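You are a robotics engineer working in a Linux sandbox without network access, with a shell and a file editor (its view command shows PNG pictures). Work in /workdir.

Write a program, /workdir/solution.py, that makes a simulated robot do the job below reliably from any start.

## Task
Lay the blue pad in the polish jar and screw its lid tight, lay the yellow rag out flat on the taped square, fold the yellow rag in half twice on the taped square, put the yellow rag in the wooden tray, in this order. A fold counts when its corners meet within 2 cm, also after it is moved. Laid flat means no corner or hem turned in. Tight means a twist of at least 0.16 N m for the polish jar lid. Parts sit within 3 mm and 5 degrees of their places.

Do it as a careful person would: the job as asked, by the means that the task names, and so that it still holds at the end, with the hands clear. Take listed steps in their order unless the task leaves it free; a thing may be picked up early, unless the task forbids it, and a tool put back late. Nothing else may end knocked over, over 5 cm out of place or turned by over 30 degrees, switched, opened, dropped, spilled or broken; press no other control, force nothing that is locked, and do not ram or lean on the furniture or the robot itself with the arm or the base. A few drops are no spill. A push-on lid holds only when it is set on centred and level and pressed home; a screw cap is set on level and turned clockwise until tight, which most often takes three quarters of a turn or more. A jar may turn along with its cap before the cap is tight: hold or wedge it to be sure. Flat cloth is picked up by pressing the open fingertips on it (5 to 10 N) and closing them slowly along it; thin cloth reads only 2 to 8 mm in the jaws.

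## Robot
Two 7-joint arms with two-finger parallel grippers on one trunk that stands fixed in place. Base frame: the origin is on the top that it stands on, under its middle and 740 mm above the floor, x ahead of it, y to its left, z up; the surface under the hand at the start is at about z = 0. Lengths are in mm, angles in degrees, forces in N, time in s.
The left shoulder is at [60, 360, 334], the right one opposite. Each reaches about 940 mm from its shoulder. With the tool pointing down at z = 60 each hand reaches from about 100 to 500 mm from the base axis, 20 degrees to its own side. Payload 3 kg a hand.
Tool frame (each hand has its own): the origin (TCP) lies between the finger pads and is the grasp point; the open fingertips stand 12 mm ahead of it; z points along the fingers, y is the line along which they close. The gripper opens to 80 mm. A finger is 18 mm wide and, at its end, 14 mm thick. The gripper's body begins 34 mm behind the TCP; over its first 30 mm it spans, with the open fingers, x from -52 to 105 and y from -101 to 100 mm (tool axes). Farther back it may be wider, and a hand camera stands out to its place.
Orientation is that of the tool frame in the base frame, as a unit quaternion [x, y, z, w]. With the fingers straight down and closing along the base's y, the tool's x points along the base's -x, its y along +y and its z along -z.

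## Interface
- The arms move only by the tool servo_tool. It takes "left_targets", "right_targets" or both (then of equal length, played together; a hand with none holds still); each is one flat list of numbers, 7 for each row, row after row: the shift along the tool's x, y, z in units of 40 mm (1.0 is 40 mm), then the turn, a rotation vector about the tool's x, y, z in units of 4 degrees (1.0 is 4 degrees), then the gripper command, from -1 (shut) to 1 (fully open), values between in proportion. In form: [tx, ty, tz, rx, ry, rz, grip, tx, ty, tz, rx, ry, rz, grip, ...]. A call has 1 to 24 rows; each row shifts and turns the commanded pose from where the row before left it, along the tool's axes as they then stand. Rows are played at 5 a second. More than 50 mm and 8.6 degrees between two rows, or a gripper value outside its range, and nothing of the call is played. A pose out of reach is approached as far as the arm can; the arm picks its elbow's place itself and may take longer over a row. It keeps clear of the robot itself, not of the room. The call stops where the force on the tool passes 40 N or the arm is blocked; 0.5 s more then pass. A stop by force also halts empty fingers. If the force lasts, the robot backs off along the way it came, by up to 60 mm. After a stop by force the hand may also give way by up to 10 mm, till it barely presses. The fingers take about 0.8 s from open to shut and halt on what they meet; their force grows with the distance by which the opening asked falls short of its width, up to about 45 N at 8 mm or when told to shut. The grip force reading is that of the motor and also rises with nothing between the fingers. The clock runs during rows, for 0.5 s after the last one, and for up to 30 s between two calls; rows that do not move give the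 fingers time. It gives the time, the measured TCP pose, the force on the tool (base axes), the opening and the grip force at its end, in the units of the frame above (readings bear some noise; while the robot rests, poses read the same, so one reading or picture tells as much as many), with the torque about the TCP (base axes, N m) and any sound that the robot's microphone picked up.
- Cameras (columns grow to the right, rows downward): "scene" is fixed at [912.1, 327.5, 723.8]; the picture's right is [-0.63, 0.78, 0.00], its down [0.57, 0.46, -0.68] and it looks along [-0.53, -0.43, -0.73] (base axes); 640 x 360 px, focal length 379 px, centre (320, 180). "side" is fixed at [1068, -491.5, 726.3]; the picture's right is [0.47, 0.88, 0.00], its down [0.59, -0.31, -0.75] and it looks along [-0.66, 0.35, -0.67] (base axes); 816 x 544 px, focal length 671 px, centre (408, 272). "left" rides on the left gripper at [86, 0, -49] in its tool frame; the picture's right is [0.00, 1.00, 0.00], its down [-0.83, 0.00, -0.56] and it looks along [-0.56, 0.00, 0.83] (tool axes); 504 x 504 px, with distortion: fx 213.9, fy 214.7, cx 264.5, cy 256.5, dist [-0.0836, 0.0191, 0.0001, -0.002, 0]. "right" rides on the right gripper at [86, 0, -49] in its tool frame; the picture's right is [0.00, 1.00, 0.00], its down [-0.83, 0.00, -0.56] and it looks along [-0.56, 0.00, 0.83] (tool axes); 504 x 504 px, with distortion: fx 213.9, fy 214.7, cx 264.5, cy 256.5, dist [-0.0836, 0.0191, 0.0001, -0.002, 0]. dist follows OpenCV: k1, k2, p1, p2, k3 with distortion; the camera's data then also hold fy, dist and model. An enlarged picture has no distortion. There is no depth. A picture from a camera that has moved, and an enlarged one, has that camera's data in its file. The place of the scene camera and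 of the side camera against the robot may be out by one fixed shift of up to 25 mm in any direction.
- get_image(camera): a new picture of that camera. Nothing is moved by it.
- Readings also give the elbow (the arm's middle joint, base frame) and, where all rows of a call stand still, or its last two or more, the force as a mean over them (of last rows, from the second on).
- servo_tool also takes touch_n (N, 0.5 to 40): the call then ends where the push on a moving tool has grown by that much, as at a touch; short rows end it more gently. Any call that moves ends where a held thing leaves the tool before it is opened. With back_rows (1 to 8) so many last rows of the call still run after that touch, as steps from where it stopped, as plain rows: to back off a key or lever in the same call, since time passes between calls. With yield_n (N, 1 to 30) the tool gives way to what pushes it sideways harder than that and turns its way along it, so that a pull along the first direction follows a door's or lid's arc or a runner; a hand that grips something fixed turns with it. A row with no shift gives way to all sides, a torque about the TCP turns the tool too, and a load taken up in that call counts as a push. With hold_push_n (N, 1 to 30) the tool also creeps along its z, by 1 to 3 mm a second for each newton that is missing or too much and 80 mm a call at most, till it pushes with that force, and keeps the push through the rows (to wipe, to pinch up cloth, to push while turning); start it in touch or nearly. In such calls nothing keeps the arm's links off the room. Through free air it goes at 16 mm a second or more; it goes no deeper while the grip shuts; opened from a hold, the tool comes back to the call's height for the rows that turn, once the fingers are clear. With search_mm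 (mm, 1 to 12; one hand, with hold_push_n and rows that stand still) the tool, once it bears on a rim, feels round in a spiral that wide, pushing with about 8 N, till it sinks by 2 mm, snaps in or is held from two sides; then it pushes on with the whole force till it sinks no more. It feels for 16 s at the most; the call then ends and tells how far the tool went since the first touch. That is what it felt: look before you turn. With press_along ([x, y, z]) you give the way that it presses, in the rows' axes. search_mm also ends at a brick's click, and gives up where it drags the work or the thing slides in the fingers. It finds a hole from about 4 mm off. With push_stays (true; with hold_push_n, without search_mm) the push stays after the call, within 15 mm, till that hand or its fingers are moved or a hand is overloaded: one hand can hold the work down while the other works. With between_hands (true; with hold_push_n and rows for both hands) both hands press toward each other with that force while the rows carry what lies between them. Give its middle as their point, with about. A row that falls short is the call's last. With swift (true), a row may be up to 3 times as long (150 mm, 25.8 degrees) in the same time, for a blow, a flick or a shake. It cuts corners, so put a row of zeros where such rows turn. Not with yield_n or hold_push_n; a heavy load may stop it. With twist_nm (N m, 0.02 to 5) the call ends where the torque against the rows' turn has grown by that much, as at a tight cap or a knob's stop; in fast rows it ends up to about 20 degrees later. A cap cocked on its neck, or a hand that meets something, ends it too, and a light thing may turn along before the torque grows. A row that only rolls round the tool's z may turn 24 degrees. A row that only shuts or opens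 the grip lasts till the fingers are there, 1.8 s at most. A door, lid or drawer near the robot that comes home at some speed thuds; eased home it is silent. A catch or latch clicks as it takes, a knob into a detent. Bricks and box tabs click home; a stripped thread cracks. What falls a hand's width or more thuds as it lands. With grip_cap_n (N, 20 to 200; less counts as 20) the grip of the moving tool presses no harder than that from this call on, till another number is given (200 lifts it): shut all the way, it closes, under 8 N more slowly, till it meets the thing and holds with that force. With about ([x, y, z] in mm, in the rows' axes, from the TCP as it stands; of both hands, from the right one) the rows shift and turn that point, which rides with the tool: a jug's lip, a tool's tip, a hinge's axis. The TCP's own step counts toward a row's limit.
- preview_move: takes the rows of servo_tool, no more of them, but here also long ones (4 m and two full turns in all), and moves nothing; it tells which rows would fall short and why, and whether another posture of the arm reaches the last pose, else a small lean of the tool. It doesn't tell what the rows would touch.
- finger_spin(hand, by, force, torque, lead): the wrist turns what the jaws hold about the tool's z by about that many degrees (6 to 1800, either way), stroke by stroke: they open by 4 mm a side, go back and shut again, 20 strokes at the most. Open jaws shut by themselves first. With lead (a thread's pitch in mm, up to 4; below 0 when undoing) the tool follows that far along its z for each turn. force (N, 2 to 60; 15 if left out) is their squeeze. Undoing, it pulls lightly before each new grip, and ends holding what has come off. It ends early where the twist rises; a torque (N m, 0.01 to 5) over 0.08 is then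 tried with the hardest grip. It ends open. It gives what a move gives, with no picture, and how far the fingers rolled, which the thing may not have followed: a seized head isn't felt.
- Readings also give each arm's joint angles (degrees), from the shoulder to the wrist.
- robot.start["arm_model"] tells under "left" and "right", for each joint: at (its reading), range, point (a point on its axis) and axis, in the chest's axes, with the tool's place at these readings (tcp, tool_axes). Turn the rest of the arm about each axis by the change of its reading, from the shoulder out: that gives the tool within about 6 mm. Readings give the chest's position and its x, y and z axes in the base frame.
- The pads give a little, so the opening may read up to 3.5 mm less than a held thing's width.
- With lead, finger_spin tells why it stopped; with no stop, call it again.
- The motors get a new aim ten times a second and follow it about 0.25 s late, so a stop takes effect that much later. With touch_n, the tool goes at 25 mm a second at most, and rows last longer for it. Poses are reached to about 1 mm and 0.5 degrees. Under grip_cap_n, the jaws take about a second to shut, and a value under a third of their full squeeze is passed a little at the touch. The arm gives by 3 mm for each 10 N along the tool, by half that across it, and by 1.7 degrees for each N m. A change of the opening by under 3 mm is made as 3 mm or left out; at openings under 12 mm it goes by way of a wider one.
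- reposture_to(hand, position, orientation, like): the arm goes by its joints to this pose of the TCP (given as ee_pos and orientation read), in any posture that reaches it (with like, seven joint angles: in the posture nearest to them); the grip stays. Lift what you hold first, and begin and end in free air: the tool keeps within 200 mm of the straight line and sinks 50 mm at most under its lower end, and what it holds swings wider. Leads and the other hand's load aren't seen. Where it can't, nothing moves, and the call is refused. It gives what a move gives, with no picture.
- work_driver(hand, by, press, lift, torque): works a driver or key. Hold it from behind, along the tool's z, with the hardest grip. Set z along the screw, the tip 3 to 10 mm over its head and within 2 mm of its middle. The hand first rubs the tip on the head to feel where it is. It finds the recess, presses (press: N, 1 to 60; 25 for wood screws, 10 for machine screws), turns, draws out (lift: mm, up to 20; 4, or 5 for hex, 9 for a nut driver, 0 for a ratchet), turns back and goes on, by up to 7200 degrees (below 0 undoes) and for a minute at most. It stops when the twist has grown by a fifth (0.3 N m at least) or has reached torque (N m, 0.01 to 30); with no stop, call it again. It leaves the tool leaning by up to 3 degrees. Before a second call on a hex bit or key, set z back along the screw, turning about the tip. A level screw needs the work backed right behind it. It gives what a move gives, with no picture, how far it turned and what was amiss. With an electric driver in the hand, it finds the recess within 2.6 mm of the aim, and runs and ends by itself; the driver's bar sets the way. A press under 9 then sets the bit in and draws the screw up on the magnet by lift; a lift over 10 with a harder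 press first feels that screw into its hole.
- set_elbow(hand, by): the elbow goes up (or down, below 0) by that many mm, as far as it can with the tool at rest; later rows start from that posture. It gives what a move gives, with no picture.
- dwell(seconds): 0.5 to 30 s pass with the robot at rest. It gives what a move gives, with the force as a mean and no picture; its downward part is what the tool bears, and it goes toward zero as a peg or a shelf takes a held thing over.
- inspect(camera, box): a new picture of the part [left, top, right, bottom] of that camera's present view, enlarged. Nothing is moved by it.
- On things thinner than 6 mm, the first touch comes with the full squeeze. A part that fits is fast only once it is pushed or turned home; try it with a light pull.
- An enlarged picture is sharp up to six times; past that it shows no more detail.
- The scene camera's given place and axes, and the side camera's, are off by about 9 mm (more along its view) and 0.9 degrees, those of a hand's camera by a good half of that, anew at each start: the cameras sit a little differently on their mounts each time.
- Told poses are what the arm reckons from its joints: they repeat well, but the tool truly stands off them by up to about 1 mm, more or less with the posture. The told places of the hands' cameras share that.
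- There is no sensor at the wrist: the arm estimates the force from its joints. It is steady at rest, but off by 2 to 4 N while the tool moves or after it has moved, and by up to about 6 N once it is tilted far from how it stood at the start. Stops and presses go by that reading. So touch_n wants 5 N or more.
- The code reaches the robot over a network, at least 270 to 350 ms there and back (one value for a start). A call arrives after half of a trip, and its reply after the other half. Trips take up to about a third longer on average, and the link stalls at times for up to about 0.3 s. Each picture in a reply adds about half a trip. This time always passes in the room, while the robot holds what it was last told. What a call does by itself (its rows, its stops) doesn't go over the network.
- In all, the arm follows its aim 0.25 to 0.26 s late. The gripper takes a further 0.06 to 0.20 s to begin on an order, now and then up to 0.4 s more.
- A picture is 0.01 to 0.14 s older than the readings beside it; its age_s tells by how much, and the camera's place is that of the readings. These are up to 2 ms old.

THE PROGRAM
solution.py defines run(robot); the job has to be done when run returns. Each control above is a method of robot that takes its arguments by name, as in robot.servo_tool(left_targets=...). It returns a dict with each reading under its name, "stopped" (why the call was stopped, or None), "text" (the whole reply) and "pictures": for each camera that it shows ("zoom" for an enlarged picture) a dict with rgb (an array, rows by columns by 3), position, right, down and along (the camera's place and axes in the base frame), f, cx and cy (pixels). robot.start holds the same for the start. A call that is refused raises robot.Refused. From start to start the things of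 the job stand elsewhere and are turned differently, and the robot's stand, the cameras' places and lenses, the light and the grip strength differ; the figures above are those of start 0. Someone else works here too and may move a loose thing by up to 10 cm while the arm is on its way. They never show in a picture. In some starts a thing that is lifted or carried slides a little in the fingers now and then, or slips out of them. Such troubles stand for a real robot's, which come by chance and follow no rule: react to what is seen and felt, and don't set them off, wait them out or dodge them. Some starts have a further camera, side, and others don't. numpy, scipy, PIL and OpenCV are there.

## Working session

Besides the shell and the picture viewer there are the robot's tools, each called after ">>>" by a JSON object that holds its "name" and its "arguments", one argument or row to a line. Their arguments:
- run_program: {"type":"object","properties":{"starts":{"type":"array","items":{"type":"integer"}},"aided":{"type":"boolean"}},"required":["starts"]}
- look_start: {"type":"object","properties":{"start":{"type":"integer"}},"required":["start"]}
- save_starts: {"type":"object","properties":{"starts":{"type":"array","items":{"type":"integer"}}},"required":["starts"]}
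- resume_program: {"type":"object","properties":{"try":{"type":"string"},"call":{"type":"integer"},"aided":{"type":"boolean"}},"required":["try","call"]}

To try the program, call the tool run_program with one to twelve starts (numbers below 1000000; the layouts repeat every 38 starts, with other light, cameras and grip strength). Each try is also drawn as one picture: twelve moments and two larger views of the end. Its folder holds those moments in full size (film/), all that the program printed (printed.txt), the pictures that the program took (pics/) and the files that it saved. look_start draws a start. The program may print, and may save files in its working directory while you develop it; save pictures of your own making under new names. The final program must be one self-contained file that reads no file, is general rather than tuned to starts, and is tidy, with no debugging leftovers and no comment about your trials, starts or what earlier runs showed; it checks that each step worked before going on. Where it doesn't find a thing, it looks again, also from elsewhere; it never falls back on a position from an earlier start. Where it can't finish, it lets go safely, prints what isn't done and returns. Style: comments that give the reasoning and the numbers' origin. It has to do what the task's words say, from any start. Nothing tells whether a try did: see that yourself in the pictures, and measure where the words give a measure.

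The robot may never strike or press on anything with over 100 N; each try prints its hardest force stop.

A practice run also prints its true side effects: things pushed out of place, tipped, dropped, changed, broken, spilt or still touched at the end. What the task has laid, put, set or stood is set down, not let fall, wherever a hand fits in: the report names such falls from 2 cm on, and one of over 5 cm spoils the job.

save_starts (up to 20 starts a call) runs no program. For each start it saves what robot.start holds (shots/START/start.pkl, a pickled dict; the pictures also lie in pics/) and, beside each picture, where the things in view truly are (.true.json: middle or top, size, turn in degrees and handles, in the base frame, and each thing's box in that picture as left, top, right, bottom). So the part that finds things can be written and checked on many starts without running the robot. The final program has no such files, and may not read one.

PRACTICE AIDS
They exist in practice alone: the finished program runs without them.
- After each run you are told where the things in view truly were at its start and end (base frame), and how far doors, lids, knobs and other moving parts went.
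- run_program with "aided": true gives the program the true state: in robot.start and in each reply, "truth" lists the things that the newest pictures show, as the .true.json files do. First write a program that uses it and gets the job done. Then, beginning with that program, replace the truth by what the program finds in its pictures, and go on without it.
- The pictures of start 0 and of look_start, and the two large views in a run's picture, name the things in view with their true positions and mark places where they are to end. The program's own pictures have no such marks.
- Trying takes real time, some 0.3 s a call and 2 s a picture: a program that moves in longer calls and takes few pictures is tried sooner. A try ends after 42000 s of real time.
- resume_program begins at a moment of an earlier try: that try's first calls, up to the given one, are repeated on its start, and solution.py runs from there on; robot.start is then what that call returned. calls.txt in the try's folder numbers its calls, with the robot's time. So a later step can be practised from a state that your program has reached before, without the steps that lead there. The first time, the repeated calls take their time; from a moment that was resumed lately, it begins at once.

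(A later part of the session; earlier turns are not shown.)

>>> {"name": "run_program", "arguments": {
  "starts": [163,202,185,199,184,153,155,156,157,158,139,140],
  "aided": true
}}

```text
start 163: the program ran to its end; ended at 573 s after 234 calls; force stops 1, the hardest at 40 N; side effects: none; picture: runs/051_start163/film.png
truly, at the start (base frame, mm): polish jar middle [447.0, 170.0, 38.0], turned 173.0 degrees; blue polish pad middle [527.0, 161.0, 20.0], turned 173.0 degrees; polish jar lid middle [599.0, 118.0, 19.0], turned 31.0 degrees; yellow rag middle [422.0, -135.0, 19.0], its own corners [[529.0, -167.0, 1.0], [496.0, -86.0, 1.0], [446.0, -42.0, 24.0], [284.0, -226.0, 2.0]], 29% lying open; taped square top [430.0, -140.0, 0.0], turned 90.0 degrees; wooden tray top [515.0, -494.0, 6.0], turned 86.0 degrees; wooden tray middle [515.0, -494.0, 20.0], turned 86.0 degrees; polish board middle [527.0, 161.0, 6.0], turned 173.0 degrees
truly, at the end (base frame, mm): polish jar middle [449.0, 168.0, 38.0], turned 130.0 degrees; blue polish pad middle [450.0, 169.0, 53.0], turned 140.0 degrees; polish jar lid middle [449.0, 168.0, 60.0], turned -94.0 degrees; yellow rag middle [509.0, -510.0, 10.0], its own corners [[429.0, -423.0, 10.0], [435.0, -417.0, 9.0], [434.0, -415.0, 11.0], [435.0, -415.0, 12.0]], 26% lying open; taped square top [430.0, -140.0, 0.0], turned 90.0 degrees; wooden tray top [515.0, -497.0, 6.0], turned 86.0 degrees; wooden tray middle [515.0, -497.0, 20.0], turned 86.0 degrees; polish board middle [527.0, 160.0, 6.0], turned 173.0 degrees

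start 202: the program ran to its end; ended at 463 s after 195 calls; force stops 0; side effects: none; picture: runs/051_start202/film.png
truly, at the start (base frame, mm): polish jar middle [427.0, 194.0, 38.0], turned 166.0 degrees; blue polish pad middle [505.0, 175.0, 20.0], turned 166.0 degrees; polish jar lid middle [603.0, 127.0, 17.0], turned -44.0 degrees; yellow rag middle [422.0, -135.0, 19.0], its own corners [[529.0, -167.0, 1.0], [496.0, -86.0, 1.0], [446.0, -42.0, 24.0], [284.0, -226.0, 2.0]], 29% lying open; taped square top [430.0, -140.0, 0.0], turned 90.0 degrees; wooden tray top [465.0, -496.0, 6.0], turned 97.0 degrees; polish board middle [505.0, 175.0, 6.0], turned 166.0 degrees; wooden tray middle [465.0, -496.0, 20.0], turned 97.0 degrees
truly, at the end (base frame, mm): polish jar middle [427.0, 197.0, 38.0], turned 121.0 degrees; blue polish pad middle [426.0, 198.0, 53.0], turned 127.0 degrees; polish jar lid middle [427.0, 197.0, 60.0], turned -63.0 degrees; yellow rag middle [465.0, -504.0, 10.0], its own corners [[380.0, -416.0, 15.0], [379.0, -420.0, 16.0], [381.0, -428.0, 10.0], [384.0, -417.0, 10.0]], 26% lying open; taped square top [430.0, -140.0, 0.0], turned 90.0 degrees; wooden tray top [465.0, -497.0, 6.0], turned 97.0 degrees; wooden tray middle [465.0, -497.0, 20.0], turned 97.0 degrees; polish board middle [505.0, 175.0, 6.0], turned 166.0 degrees

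start 185: the program ran to its end; ended at 610 s after 242 calls; force stops 0; side effects: none; picture: runs/051_start185/film.png
truly, at the start (base frame, mm): polish jar middle [455.0, 160.0, 38.0], turned 174.0 degrees; blue polish pad middle [535.0, 152.0, 20.0], turned 174.0 degrees; polish jar lid middle [610.0, 159.0, 19.0], turned 120.0 degrees; yellow rag middle [422.0, -135.0, 19.0], its own corners [[529.0, -167.0, 1.0], [496.0, -86.0, 1.0], [446.0, -42.0, 24.0], [284.0, -226.0, 2.0]], 29% lying open; taped square top [430.0, -140.0, 0.0], turned 90.0 degrees; wooden tray top [482.0, -485.0, 6.0], turned 88.0 degrees; wooden tray middle [482.0, -485.0, 20.0], turned 88.0 degrees; polish board middle [535.0, 152.0, 6.0], turned 174.0 degrees
truly, at the end (base frame, mm): polish jar middle [455.0, 160.0, 38.0], turned 130.0 degrees; blue polish pad middle [456.0, 160.0, 53.0], turned 139.0 degrees; polish jar lid middle [455.0, 160.0, 60.0], turned 21.0 degrees; yellow rag middle [481.0, -499.0, 10.0], its own corners [[407.0, -402.0, 13.0], [411.0, -399.0, 12.0], [416.0, -400.0, 12.0], [412.0, -405.0, 7.0]], 27% lying open; taped square top [430.0, -140.0, 0.0], turned 90.0 degrees; wooden tray top [482.0, -489.0, 6.0], turned 88.0 degrees; wooden tray middle [482.0, -489.0, 20.0], turned 88.0 degrees; polish board middle [535.0, 152.0, 6.0], turned 174.0 degrees

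start 199: the program ran to its end; ended at 454 s after 194 calls; force stops 0; side effects: none; picture: runs/051_start199/film.png
truly, at the start (base frame, mm): polish jar middle [483.0, 136.0, 38.0], turned 166.0 degrees; blue polish pad middle [561.0, 116.0, 20.0], turned 166.0 degrees; polish jar lid middle [617.0, 62.0, 19.0], turned -118.0 degrees; yellow rag middle [472.0, -185.0, 19.0], its own corners [[579.0, -217.0, 1.0], [546.0, -136.0, 1.0], [496.0, -92.0, 24.0], [334.0, -276.0, 2.0]], 29% lying open; taped square top [480.0, -190.0, 0.0], turned 90.0 degrees; wooden tray top [489.0, -533.0, 6.0], turned 89.0 degrees; polish board middle [561.0, 116.0, 6.0], turned 166.0 degrees; wooden tray middle [489.0, -533.0, 20.0], turned 89.0 degrees
truly, at the end (base frame, mm): polish jar middle [483.0, 136.0, 38.0], turned 124.0 degrees; blue polish pad middle [484.0, 134.0, 53.0], turned 12.0 degrees; polish jar lid middle [483.0, 136.0, 60.0], turned 117.0 degrees; yellow rag middle [486.0, -547.0, 10.0], its own corners [[407.0, -453.0, 12.0], [404.0, -459.0, 14.0], [404.0, -463.0, 9.0], [411.0, -455.0, 7.0]], 26% lying open; taped square top [480.0, -190.0, 0.0], turned 90.0 degrees; wooden tray top [489.0, -536.0, 6.0], turned 89.0 degrees; wooden tray middle [489.0, -536.0, 20.0], turned 89.0 degrees; polish board middle [561.0, 116.0, 6.0], turned 165.0 degrees

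start 184: the program ran to its end; ended at 442 s after 194 calls; force stops 0; side effects: none; picture: runs/051_start184/film.png
truly, at the start (base frame, mm): polish jar middle [495.0, 133.0, 38.0], turned 177.0 degrees; blue polish pad middle [575.0, 128.0, 20.0], turned 177.0 degrees; polish jar lid middle [652.0, 77.0, 17.0], turned -32.0 degrees; yellow rag middle [472.0, -185.0, 19.0], its own corners [[579.0, -217.0, 1.0], [546.0, -136.0, 1.0], [496.0, -92.0, 24.0], [334.0, -276.0, 2.0]], 29% lying open; taped square top [480.0, -190.0, 0.0], turned 90.0 degrees; wooden tray top [515.0, -547.0, 6.0], turned 83.0 degrees; polish board middle [575.0, 128.0, 6.0], turned 177.0 degrees; wooden tray middle [515.0, -547.0, 20.0], turned 83.0 degrees
truly, at the end (base frame, mm): polish jar middle [496.0, 134.0, 38.0], turned 136.0 degrees; blue polish pad middle [495.0, 133.0, 53.0], turned 14.0 degrees; polish jar lid middle [496.0, 134.0, 60.0], turned -15.0 degrees; yellow rag middle [511.0, -556.0, 10.0], its own corners [[442.0, -454.0, 11.0], [443.0, -455.0, 13.0], [440.0, -464.0, 8.0], [447.0, -456.0, 7.0]], 26% lying open; taped square top [480.0, -190.0, 0.0], turned 90.0 degrees; wooden tray top [515.0, -547.0, 6.0], turned 83.0 degrees; wooden tray middle [515.0, -547.0, 20.0], turned 83.0 degrees; polish board middle [576.0, 128.0, 6.0], turned 177.0 degrees

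start 153: the program ran to its end; ended at 597 s after 286 calls; force stops 1, the hardest at 40 N; side effects: none; picture: runs/051_start153/film.png
truly, at the start (base frame, mm): polish jar middle [427.0, 193.0, 38.0], turned 164.0 degrees; blue polish pad middle [635.0, 179.0, 15.0], turned 50.0 degrees; polish jar lid middle [605.0, 108.0, 15.0], turned 114.0 degrees; yellow rag middle [472.0, -135.0, 19.0], its own corners [[579.0, -167.0, 1.0], [546.0, -86.0, 1.0], [496.0, -42.0, 24.0], [334.0, -226.0, 2.0]], 29% lying open; taped square top [480.0, -140.0, 0.0], turned 90.0 degrees; wooden tray top [479.0, -508.0, 6.0], turned 102.0 degrees; polish board middle [504.0, 171.0, 6.0], turned 164.0 degrees; wooden tray middle [479.0, -508.0, 20.0], turned 102.0 degrees
truly, at the end (base frame, mm): polish jar middle [433.0, 182.0, 38.0], turned 128.0 degrees; blue polish pad middle [430.0, 182.0, 53.0], turned 97.0 degrees; polish jar lid middle [433.0, 182.0, 60.0], turned 94.0 degrees; yellow rag middle [478.0, -520.0, 10.0], its own corners [[387.0, -449.0, 7.0], [393.0, -444.0, 8.0], [386.0, -445.0, 14.0], [381.0, -447.0, 15.0]], 26% lying open; taped square top [480.0, -140.0, 0.0], turned 90.0 degrees; wooden tray top [479.0, -509.0, 6.0], turned 102.0 degrees; wooden tray middle [479.0, -509.0, 20.0], turned 102.0 degrees; polish board middle [529.0, 148.0, 6.0], turned 164.0 degrees

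start 155: the program ran to its end; ended at 467 s after 214 calls; force stops 0; side effects: none; picture: runs/051_start155/film.png
truly, at the start (base frame, mm): polish jar middle [451.0, 167.0, 38.0], turned 174.0 degrees; blue polish pad middle [530.0, 159.0, 20.0], turned 174.0 degrees; polish jar lid middle [632.0, 188.0, 16.0], turned -35.0 degrees; yellow rag middle [472.0, -135.0, 19.0], its own corners [[579.0, -167.0, 1.0], [546.0, -86.0, 1.0], [496.0, -42.0, 24.0], [334.0, -226.0, 2.0]], 29% lying open; taped square top [480.0, -140.0, 0.0], turned 90.0 degrees; wooden tray top [524.0, -503.0, 6.0], turned 92.0 degrees; polish board middle [530.0, 159.0, 6.0], turned 174.0 degrees; wooden tray middle [524.0, -503.0, 20.0], turned 92.0 degrees
truly, at the end (base frame, mm): polish jar middle [451.0, 168.0, 38.0], turned 130.0 degrees; blue polish pad middle [451.0, 169.0, 53.0], turned 8.0 degrees; polish jar lid middle [451.0, 168.0, 60.0], turned -159.0 degrees; yellow rag middle [522.0, -516.0, 10.0], its own corners [[441.0, -426.0, 12.0], [442.0, -426.0, 19.0], [438.0, -433.0, 10.0], [444.0, -428.0, 9.0]], 27% lying open; taped square top [480.0, -140.0, 0.0], turned 90.0 degrees; wooden tray top [524.0, -506.0, 6.0], turned 92.0 degrees; wooden tray middle [524.0, -506.0, 20.0], turned 92.0 degrees; polish board middle [531.0, 159.0, 6.0], turned 174.0 degrees

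start 156: the program ran to its end; ended at 574 s after 230 calls; force stops 0; side effects: none; picture: runs/051_start156/film.png
truly, at the start (base frame, mm): polish jar middle [424.0, 187.0, 38.0], turned 173.0 degrees; blue polish pad middle [504.0, 177.0, 20.0], turned 173.0 degrees; polish jar lid middle [605.0, 199.0, 17.0], turned -16.0 degrees; yellow rag middle [472.0, -135.0, 19.0], its own corners [[579.0, -167.0, 1.0], [546.0, -86.0, 1.0], [496.0, -42.0, 24.0], [334.0, -226.0, 2.0]], 29% lying open; taped square top [480.0, -140.0, 0.0], turned 90.0 degrees; wooden tray top [534.0, -507.0, 6.0], turned 85.0 degrees; polish board middle [504.0, 177.0, 6.0], turned 173.0 degrees; wooden tray middle [534.0, -507.0, 20.0], turned 85.0 degrees
truly, at the end (base frame, mm): polish jar middle [425.0, 190.0, 38.0], turned 131.0 degrees; blue polish pad middle [427.0, 190.0, 53.0], turned 141.0 degrees; polish jar lid middle [425.0, 190.0, 60.0], turned -132.0 degrees; yellow rag middle [534.0, -521.0, 10.0], its own corners [[472.0, -420.0, 8.0], [471.0, -422.0, 7.0], [467.0, -420.0, 18.0], [471.0, -416.0, 12.0]], 26% lying open; taped square top [480.0, -140.0, 0.0], turned 90.0 degrees; wooden tray top [534.0, -509.0, 6.0], turned 86.0 degrees; polish board middle [504.0, 177.0, 6.0], turned 173.0 degrees; wooden tray middle [534.0, -509.0, 20.0], turned 86.0 degrees

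start 157: the program ran to its end; ended at 755 s after 290 calls; force stops 0; side effects: none; picture: runs/051_start157/film.png
truly, at the start (base frame, mm): polish jar middle [460.0, 180.0, 38.0], turned 164.0 degrees; blue polish pad middle [537.0, 157.0, 20.0], turned 164.0 degrees; polish jar lid middle [650.0, 158.0, 15.0], turned -65.0 degrees; yellow rag middle [472.0, -135.0, 19.0], its own corners [[579.0, -167.0, 1.0], [546.0, -86.0, 1.0], [496.0, -42.0, 24.0], [334.0, -226.0, 2.0]], 29% lying open; taped square top [480.0, -140.0, 0.0], turned 90.0 degrees; wooden tray top [474.0, -490.0, 6.0], turned 93.0 degrees; polish board middle [537.0, 157.0, 6.0], turned 164.0 degrees; wooden tray middle [474.0, -490.0, 20.0], turned 93.0 degrees
truly, at the end (base frame, mm): polish jar middle [463.0, 180.0, 38.0], turned 122.0 degrees; blue polish pad middle [465.0, 179.0, 53.0], turned 12.0 degrees; polish jar lid middle [463.0, 180.0, 60.0], turned -170.0 degrees; yellow rag middle [469.0, -505.0, 10.0], its own corners [[383.0, -417.0, 14.0], [385.0, -418.0, 15.0], [382.0, -428.0, 11.0], [390.0, -419.0, 9.0]], 26% lying open; taped square top [480.0, -140.0, 0.0], turned 90.0 degrees; wooden tray top [474.0, -494.0, 6.0], turned 93.0 degrees; wooden tray middle [474.0, -494.0, 20.0], turned 93.0 degrees; polish board middle [537.0, 157.0, 6.0], turned 163.0 degrees

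start 158: the program ran to its end; ended at 347 s after 164 calls; force stops 0; side effects: none; picture: runs/051_start158/film.png
truly, at the start (base frame, mm): polish jar middle [465.0, 148.0, 38.0], turned -163.0 degrees; blue polish pad middle [541.0, 171.0, 20.0], turned -163.0 degrees; polish jar lid middle [646.0, 196.0, 19.0], turned 62.0 degrees; yellow rag middle [472.0, -135.0, 19.0], its own corners [[579.0, -167.0, 1.0], [546.0, -86.0, 1.0], [496.0, -42.0, 24.0], [334.0, -226.0, 2.0]], 29% lying open; taped square top [480.0, -140.0, 0.0], turned 90.0 degrees; wooden tray top [526.0, -499.0, 6.0], turned 98.0 degrees; polish board middle [541.0, 171.0, 6.0], turned -163.0 degrees; wooden tray middle [526.0, -499.0, 20.0], turned 98.0 degrees
truly, at the end (base frame, mm): polish jar middle [465.0, 146.0, 38.0], turned 155.0 degrees; blue polish pad middle [463.0, 146.0, 53.0], turned 13.0 degrees; polish jar lid middle [465.0, 146.0, 60.0], turned -63.0 degrees; yellow rag middle [521.0, -515.0, 10.0], its own corners [[426.0, -452.0, 7.0], [433.0, -442.0, 7.0], [426.0, -439.0, 7.0], [426.0, -441.0, 9.0]], 26% lying open; taped square top [480.0, -140.0, 0.0], turned 90.0 degrees; wooden tray top [527.0, -502.0, 6.0], turned 98.0 degrees; wooden tray middle [527.0, -502.0, 20.0], turned 98.0 degrees; polish board middle [542.0, 171.0, 6.0], turned -163.0 degrees

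start 139: the program ran to its end; ended at 485 s after 201 calls; force stops 0; side effects: none; picture: runs/051_start139/film.png
truly, at the start (base frame, mm): polish jar middle [471.0, 166.0, 38.0], turned 176.0 degrees; blue polish pad middle [550.0, 160.0, 20.0], turned 176.0 degrees; polish jar lid middle [648.0, 122.0, 17.0], turned -93.0 degrees; yellow rag middle [472.0, -135.0, 19.0], its own corners [[579.0, -167.0, 1.0], [546.0, -86.0, 1.0], [496.0, -42.0, 24.0], [334.0, -226.0, 2.0]], 29% lying open; taped square top [480.0, -140.0, 0.0], turned 90.0 degrees; wooden tray top [554.0, -508.0, 6.0], turned 81.0 degrees; polish board middle [550.0, 160.0, 6.0], turned 176.0 degrees; wooden tray middle [554.0, -508.0, 20.0], turned 81.0 degrees
truly, at the end (base frame, mm): polish jar middle [471.0, 167.0, 38.0], turned 132.0 degrees; blue polish pad middle [471.0, 166.0, 53.0], turned 9.0 degrees; polish jar lid middle [471.0, 167.0, 60.0], turned -108.0 degrees; yellow rag middle [547.0, -519.0, 10.0], its own corners [[483.0, -416.0, 14.0], [484.0, -417.0, 15.0], [477.0, -426.0, 8.0], [485.0, -418.0, 8.0]], 26% lying open; taped square top [480.0, -140.0, 0.0], turned 90.0 degrees; wooden tray top [554.0, -509.0, 6.0], turned 81.0 degrees; wooden tray middle [554.0, -509.0, 20.0], turned 81.0 degrees; polish board middle [551.0, 160.0, 6.0], turned 176.0 degrees

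start 140: the program ran to its end; ended at 521 s after 239 calls; force stops 1, the hardest at 40 N; side effects: none; picture: runs/051_start140/film.png
truly, at the start (base frame, mm): polish jar middle [460.0, 150.0, 38.0], turned -180.0 degrees; blue polish pad middle [606.0, 103.0, 17.0], turned -132.0 degrees; polish jar lid middle [646.0, 195.0, 15.0], turned 137.0 degrees; yellow rag middle [472.0, -135.0, 19.0], its own corners [[579.0, -167.0, 1.0], [546.0, -86.0, 1.0], [496.0, -42.0, 24.0], [334.0, -226.0, 2.0]], 29% lying open; taped square top [480.0, -140.0, 0.0], turned 90.0 degrees; wooden tray top [504.0, -506.0, 6.0], turned 93.0 degrees; polish board middle [540.0, 150.0, 6.0], turned -180.0 degrees; wooden tray middle [504.0, -506.0, 20.0], turned 93.0 degrees
truly, at the end (base frame, mm): polish jar middle [460.0, 140.0, 38.0], turned 136.0 degrees; blue polish pad middle [457.0, 139.0, 53.0], turned -25.0 degrees; polish jar lid middle [460.0, 140.0, 60.0], turned -71.0 degrees; yellow rag middle [501.0, -515.0, 10.0], its own corners [[420.0, -424.0, 13.0], [425.0, -426.0, 17.0], [416.0, -433.0, 10.0], [422.0, -426.0, 9.0]], 27% lying open; taped square top [480.0, -140.0, 0.0], turned 90.0 degrees; wooden tray top [504.0, -506.0, 6.0], turned 93.0 degrees; wooden tray middle [504.0, -506.0, 20.0], turned 93.0 degrees; polish board middle [570.0, 122.0, 6.0], turned -177.0 degrees
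```

```bash
cd /workdir && python sp.py 051 | cut -c1-420; for f in runs/051_start*; do echo -n "${f#runs/} "; grep -h "STEP fold_second" -B1 -A12 $f/log.txt | grep -E "SEEN| G " | sed -e 's/SEEN t[0-9]* //' -e 's/ A[0-9.]* | / /' | tr '\n' '|' ; echo; done | cut -c1-300; for s in 153 140; do echo; sed -n '1,/JAR DONE/p' runs/051_start$s/log.txt | cut -c1-200; done
```

```text
139 x296>F.98/s5/z13 L349>F1.00/s4/z8 L334>F1.00/s3/z2 fold1:52**>H3/s4 fold2*>Q16/s5 ?>Q13/s3
140 x307>F.96/s12/z16 R349**>F.99/s6/z1 L-***!F>F.96/s10/z12 R332>F1.00/s5/z3 fold1:52>H2/s4 fold2>Q16/s4 ?>Q13/s3
153 x293>F.95/s15/z29 R342**>F.98/s7/z2 L321*!F>F1.00/s5/z1 fold1:52>H11/s4 fold2>Q18/s5 ?>Q14/s4
155 x310>F.95/s5/z15 R346>F.98/s5/z2 R328>F1.00/s4/z7 fold1:52>H4/s3 fold2>Q14/s3 ?>Q12/s3
156 x296>F.88/s6/z5 L382>F.91/s14/z3 far368>F.86/s7/z35 R295>F.99/s9/z7 R371>F1.00/s3/z7 L328>F1.00/s7/z7 fold1:52>H5/s5 fold2>Q14/s3 ?>Q11/s4
157 x295>F.93/s18/z18 R348>F.99/s5/z3 L314>F1.00/s10/z4 R355>F1.00/s5/z7 L330>F1.00/s6/z4 R366>F.99/s5/z1 L352>F.99/s12/z2 L328LOST>C40 x376**>F.89/s16/z20 L332>F.98/s5/z6 fold1:52>H5/s4 fold2>Q18/s3 ?>Q12/s3
158 x296>F.98/s5/z3 fold1:52>H10/s6 fold2>Q18/s3 ?>Q12/s3
163 x297>F.96/s7/z12 L337*>F.98/s6/z4 shake>F.97/s8/z4 L329>F.99/s4/z4 L369!F>F.99/s3/z3 L313>F1.00/s2/z4 fold1:52>H5/s4 fold2>Q20/s4 ?>Q10/s6
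184 x298>F.96/s39/z2 L370>F1.00/s3/z8 L335>F.99/s4/z7 fold1:52>H4/s3 fold2>Q14/s3 ?>Q10/s2
185 x297>F.86/s37/z6 R383>F.90/s31/z39 shake>F.94/s43/z14 far370>F1.00/s3/z10 L330>F1.00/s3/z7 L369>F1.00/s4/z6 L328>F1.00/s4/z8 fold1:52>H2/s4 fold2>Q16/s2 ?>Q9/s3
199 x301>F.98/s6/z10 L357>F1.00/s5/z6 L322>F1.00/s3/z4 fold1:52>H6/s4 fold2!arm>Q18/s2 ?>Q10/s2
202 x297>F.96/s8/z30 L343*>F.98/s5/z3 L335>F1.00/s3/z2 fold1:52>H2/s4 fold2>Q15/s3 ?>Q13/s2
051_start139 [369,168,373,167] s4 H far[1,-3] near[1,-3] top 12|  G w5.9 5.5|[193,170,190,168] s5 Q u[13,0,-3,1] v[-8,0,-5,-9] max 16 z[3,1,7,7] top 18|[170,196,170,190] s3 Q u[9,0,-2,-1] v[-7,0,-2,-1] max 13 z[8,8,14,15] top 24|
051_start140 [372,166,369,169] s4 H far[0,-2] near[2,0] top 13|  G w3.6 5.3|[193,167,190,171] s4 Q u[12,0,-4,0] v[-7,0,-3,-2] max 16 z[3,2,5,11] top 19|[172,191,171,197] s3 Q u[7,0,-2,0] v[-6,0,-2,3] max 13 z[10,9,13,17] top 24|
051_start153 [374,170,369,166] s4 H far[7,-7] near[2,-11] top 15|  G w2.9 4.8|[193,172,189,171] s5 Q u[7,0,-3,0] v[-12,0,-8,-18] max 18 z[1,3,8,6] top 18|[172,189,170,195] s4 Q u[4,0,0,0] v[-7,0,-7,-12] max 14 z[7,8,14,15] top 26|
051_start155 [371,168,371,168] s3 H far[1,-4] near[1,-3] top 12|  G w3.8 5.6|[193,168,190,170] s3 Q u[10,0,-4,-1] v[-8,0,-5,-8] max 14 z[3,1,4,11] top 19|[170,194,170,192] s3 Q u[5,0,-2,-2] v[-6,0,-3,-2] max 12 z[10,9,12,19] top 25|
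051_start156 [371,169,371,165] s5 H far[-1,-2] near[1,-5] top 13|  G w6.6 5.9|[192,171,192,170] s3 Q u[10,0,-4,2] v[-4,0,-2,-8] max 14 z[1,3,6,12] top 19|[172,198,169,194] s4 Q u[2,0,-4,0] v[-1,0,-1,-5] max 11 z[7,8,12,18] top 22|
051_start157 [369,167,373,166] s4 H far[0,-5] near[1,-2] top 12|  G w3.4 5.2|[192,165,189,170] s3 Q u[13,0,-5,-3] v[-11,0,-9,-10] max 18 z[3,2,5,7] top 20|[168,192,169,191] s3 Q u[9,0,-2,-1] v[-8,0,-7,-5] max 12 z[11,9,14,15] top 24|
051_start158 [366,170,370,165] s6 H far[9,-6] near[4,-7] top 13|  G w3.7 5.3|[192,166,189,170] s3 Q u[8,0,-10,-5] v[-12,0,-6,-11] max 18 z[1,2,2,3] top 23|[168,191,170,195] s3 Q u[9,0,-4,-2] v[-8,0,-6,-7] max 12 z[7,7,7,9] top 25|
051_start163 [372,169,371,165] s4 H far[0,-3] near[1,-5] top 14|  G w3.7 5.3|[193,169,189,169] s4 Q u[13,0,-6,-3] v[-9,0,-3,-6] max 20 z[3,1,1,3] top 20|[171,188,171,194] s6 Q u[6,0,-2,-2] v[-5,0,-1,0] max 10 z[10,9,11,12] top 36|
051_start184 [372,168,372,168] s3 H far[2,-4] near[2,-4] top 13|  G w5.2 4.8|[192,170,193,170] s3 Q u[12,0,-2,4] v[-8,0,-6,-12] max 14 z[3,1,4,8] top 20|[169,194,169,193] s2 Q u[9,0,-1,-1] v[-6,0,-5,-4] max 10 z[8,7,11,13] top 24|
051_start185 [372,169,372,169] s4 H far[-1,-1] near[0,-2] top 12|  G w4.2 5.3|[194,168,189,171] s2 Q u[12,0,-3,1] v[-8,0,-5,-9] max 16 z[1,5,7,8] top 19|[172,193,170,196] s3 Q u[5,0,-1,2] v[-4,0,-5,-9] max 9 z[7,12,12,13] top 22|
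051_start199 [370,167,373,167] s4 H far[-1,-4] near[1,-6] top 15|  G w3.4 5.0|[192,167,190,169] s2 Q u[15,0,-3,3] v[-9,0,-5,-11] max 18 z[4,1,4,6] top 20|[172,192,169,196] s2 Q u[8,0,-2,4] v[-7,0,-4,-7] max 10 z[9,7,12,14] top 27|
051_start202 [371,169,371,165] s4 H far[-1,-1] near[2,-2] top 12|  G w4.2 5.3|[192,170,190,167] s3 Q u[14,0,-1,3] v[-4,0,-5,-10] max 15 z[2,2,6,7] top 18|[168,194,169,191] s2 Q u[11,0,-1,2] v[-4,0,-4,-5] max 13 z[10,10,15,16] top 24|

VAR tmax=900
SAW t30 jar [-53.6,330.6,62.7] t2 fit 0.55 err [-0.6,-1.2,-0.8] t0
SAW t42 pad [151.5,314.6,21.0] t21 fit 0.25 err [-2.6,-0.9,-1.4] t31
SAW t57 pad [151.6,314.7,20.8] t21 fit 0.25 err [-2.8,-0.8,-1.7] t31
SAW t67 pad [196.9,160.7,13.8] t61 fit 0.23 err [34.2,-157.3,-5.1] t31
   not blue [0.82, 0.83, 0.46, 0.43]
SAW t84 pad [151.2,315.3,20.8] t18 fit 0.26 err [-2.9,-0.7,-1.8] t31
SAW t96 pad [-188.2,205.3,6.9] t67 fit 0.25 err [-344.1,-120.0,-11.2] t31
SAW t111 pad [159.1,317.2,23.1] t29 fit 0.41 err [-0.5,-1.3,1.1] t31
   last look pad 0.43 of 0.41
  gripped t125 [161.1,318.1,26.7] F[1,0,1] M-0.10 w24.2 g9 
SAW t139 jar [-54.3,330.9,62.8] t3 fit 0.56 err [-1.1,-0.8,-0.7] t0
SAW t151 pad [151.9,284.3,-0.3] t76 fit 0.18 err [-60.1,-93.4,-10.3] t0
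   not blue [0.0, 0.0, 0.0, 0.0]
SAW t166 pad [205.5,371.8,15.9] t6 fit 0.44 err [-0.6,-0.4,-0.1] t0
   last look pad 0.39 of 0.44
  gripped t176 [205.6,371.7,20.2] F[1,0,1] M-0.02 w25.4 g6 
   last look jar 0.60 of 0.56
  cling 0.00
SAW t198 jar [-55.0,330.1,63.5] t2 fit 0.58 err [-1.0,-0.3,0.0] t0
SAW t209 lid [125.3,245.0,21.0] t14 fit 0.42 err [-0.3,-0.6,-0.7] t18
   last look lid 0.46 of 0.42
  gripped t221 [125.5,244.9,21.5] F[1,-1,1] M-0.04 w52.1 g39 
   last look jar 0.67 of 0.58
  set on 10.1 t232 [-54.7,329.8,73.6] F[1,1,1] M-0.12 w52.1 g39 
  stroke t239 [-53.5,328.9,67.8] F[0,2,20] M-0.14 w52.1 g39 
  stroke t255 [-53.9,328.4,65.9] F[3,-2,13] M-0.05 w52.8 g39 
SAW t268 lid [-55.0,329.4,65.9] t2 fit 0.42 err [-0.7,-0.1,-1.1] t0
  LID height 2.4 tilt 1.8
  pressed t273 [-53.6,329.0,78.2] F[-4,3,28] M-0.08 w24.2 g0 
  tightened t279 [-51.4,327.8,78.1] F[0,0,28] M0.08 w24.2 g0 jar[-50,328,37] y129 t0 pad[-2,0,16] y-32 t0 lid[0,0,22] y-34 t0
SAW t290 lid [-54.9,331.1,66.0] t2 fit 0.42 err [-0.4,0.8,-1.0] t0
  LID height 2.5 tilt 1.6
JAR DONE t290

VAR tmax=900
SAW t30 jar [-20.5,289.2,63.4] t0 fit 0.62 err [0.4,-0.2,-0.1] t0
SAW t41 pad [125.6,237.1,23.5] t37 fit 0.57 err [0.3,-0.6,0.1] t37
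   last look pad 0.49 of 0.57
  gripped t54 [125.3,234.2,26.9] F[2,0,0] M-0.20 w25.7 g8 
   last look jar 0.60 of 0.62
  cling 0.00
SAW t75 jar [-20.6,289.5,63.7] t0 fit 0.65 err [0.2,-0.0,0.2] t0
SAW t87 lid [165.9,336.2,20.8] t14 fit 0.47 err [-0.2,0.2,-1.0] t17
   last look lid 0.14 of 0.47
SAW t101 jar [-20.7,289.4,63.4] t0 fit 0.63 err [0.2,-0.1,-0.1] t0
SAW t113 lid [152.9,308.8,7.8] t6 fit 0.09 err [-37.8,-73.2,-6.2] t0
SAW t128 lid [191.3,383.0,14.1] t2 fit 0.49 err [0.2,0.2,0.1] t0
   last look lid 0.52 of 0.49
  gripped t136 [191.2,381.8,15.5] F[1,1,1] M-0.08 w52.7 g36 
   last look jar 0.75 of 0.63
  set on 10.9 t148 [-20.7,288.1,74.3] F[2,0,0] M-0.18 w52.7 g36 
  stroke t153 [-19.2,286.1,68.6] F[3,-2,18] M-0.12 w52.7 g36 
  stroke t167 [-20.4,286.9,66.2] F[1,-2,12] M-0.31 w52.0 g36 
SAW t180 lid [-21.3,288.1,66.5] t1 fit 0.51 err [0.5,0.6,-0.5] t0
  LID height 3.1 tilt 0.8
  pressed t186 [-20.0,287.1,78.9] F[-5,3,29] M-0.16 w24.5 g0 
  tightened t191 [-18.6,285.5,78.5] F[1,0,31] M-0.08 w24.5 g1 jar[-19,286,37] y133 t0 pad[-1,-1,16] y-160 t0 lid[0,0,22] y154 t0
SAW t203 lid [-21.0,288.0,66.3] t1 fit 0.49 err [0.7,0.4,-0.7] t0
  LID height 2.9 tilt 1.3
JAR DONE t203
```

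```bash
cd /workdir && ls && wc -l src/* && cat b.sh final.py
```

```text
b.sh
build.sh
bx.sh
cams.py
cl.py
cl2.sh
devlib.py
final.py
lg.sh
lk.py
lv.py
mk_looks.py
mk_set.py
mock.py
mont.py
old
pics
pm.py
runs
shots
solution.py
sp.py
src
start0
strip.py
summ.py
t_cal.py
t_close.py
t_fit.py
t_fold.py
t_grip.py
t_h.py
t_jar.py
t_line.py
t_mid.py
t_out.py
t_pair.py
t_pair2.py
t_pinch.py
t_rag.py
t_side.py
t_yel.py
t_yel2.py
vis.py
zm.sh
    11 src/const.py
    76 src/core0.py
    19 src/dev.py
    52 src/dev2.py
    19 src/dev3.py
    23 src/dev4.py
    22 src/e1.py
    54 src/e10.py
    43 src/e12.py
    28 src/e13.py
    57 src/e14.py
    37 src/e15.py
    44 src/e16.py
    59 src/e17.py
    34 src/e18.py
    22 src/e19.py
    18 src/e2.py
    32 src/e3.py
    16 src/e4.py
    52 src/e5.py
    49 src/e6.py
    90 src/e7.py
    14 src/e7a.py
    16 src/e8.py
    89 src/e9.py
    57 src/eyes.py
    74 src/geo.py
    18 src/head.py
    44 src/m10.py
    82 src/m11.py
    46 src/m12.py
    34 src/m13.py
    26 src/m14.py
    21 src/m15.py
    22 src/m16.py
    25 src/m17.py
     8 src/m18.py
    10 src/m19.py
     8 src/m20.py
    10 src/m21.py
    12 src/m22.py
     8 src/m23.py
     9 src/m24.py
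    10 src/m25.py
    17 src/m26.py
    31 src/m27.py
    52 src/m28.py
    16 src/m29.py
    17 src/m30.py
    26 src/m31.py
    15 src/m32.py
     1 src/m33.py
    14 src/m34.py
    30 src/m35.py
     2 src/m36.py
    16 src/main.py
   257 src/polish.py
   437 src/rag.py
   118 src/ragsee.py
   182 src/rig.py
   122 src/round.py
   112 src/tape.py
    67 src/view.py
    14 src/x.py
  3046 total
#!/bin/bash
# b.sh part... : dev build with the common parts
cd /workdir; F=""; for n in head const geo view tape rig eyes round polish ragsee rag dev dev2 dev3 main dev4 "$@"; do F="$F src/$n.py"; done; cat $F > solution.py; python mock.py ${M:-0}; tail -${T:-3} /tmp/mock_start${M:-0}/log.txt | cut -c1-170
# builds the final solution.py (or the file named) without the development lines
import re,sys
out=[]
for n in 'head const geo view tape rig eyes round polish ragsee rag main'.split():
    lines=[l for l in open(f'/workdir/src/{n}.py').read().split('\n') if not l.rstrip().endswith('#dev')]
    out.append('\n'.join(lines).strip('\n'))
text=out[0]+'\n\n'+'\n\n\n'.join(out[1:])+'\n'
open(sys.argv[1] if len(sys.argv)>1 else '/workdir/solution.py','w').write(text)
compile(text,'solution.py','exec')
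print(len(text.split('\n')),'lines; longest',max(map(len,text.split('\n'))),'; leftovers',re.findall(r'VAR|#dev|lst\(|truth',text))
```

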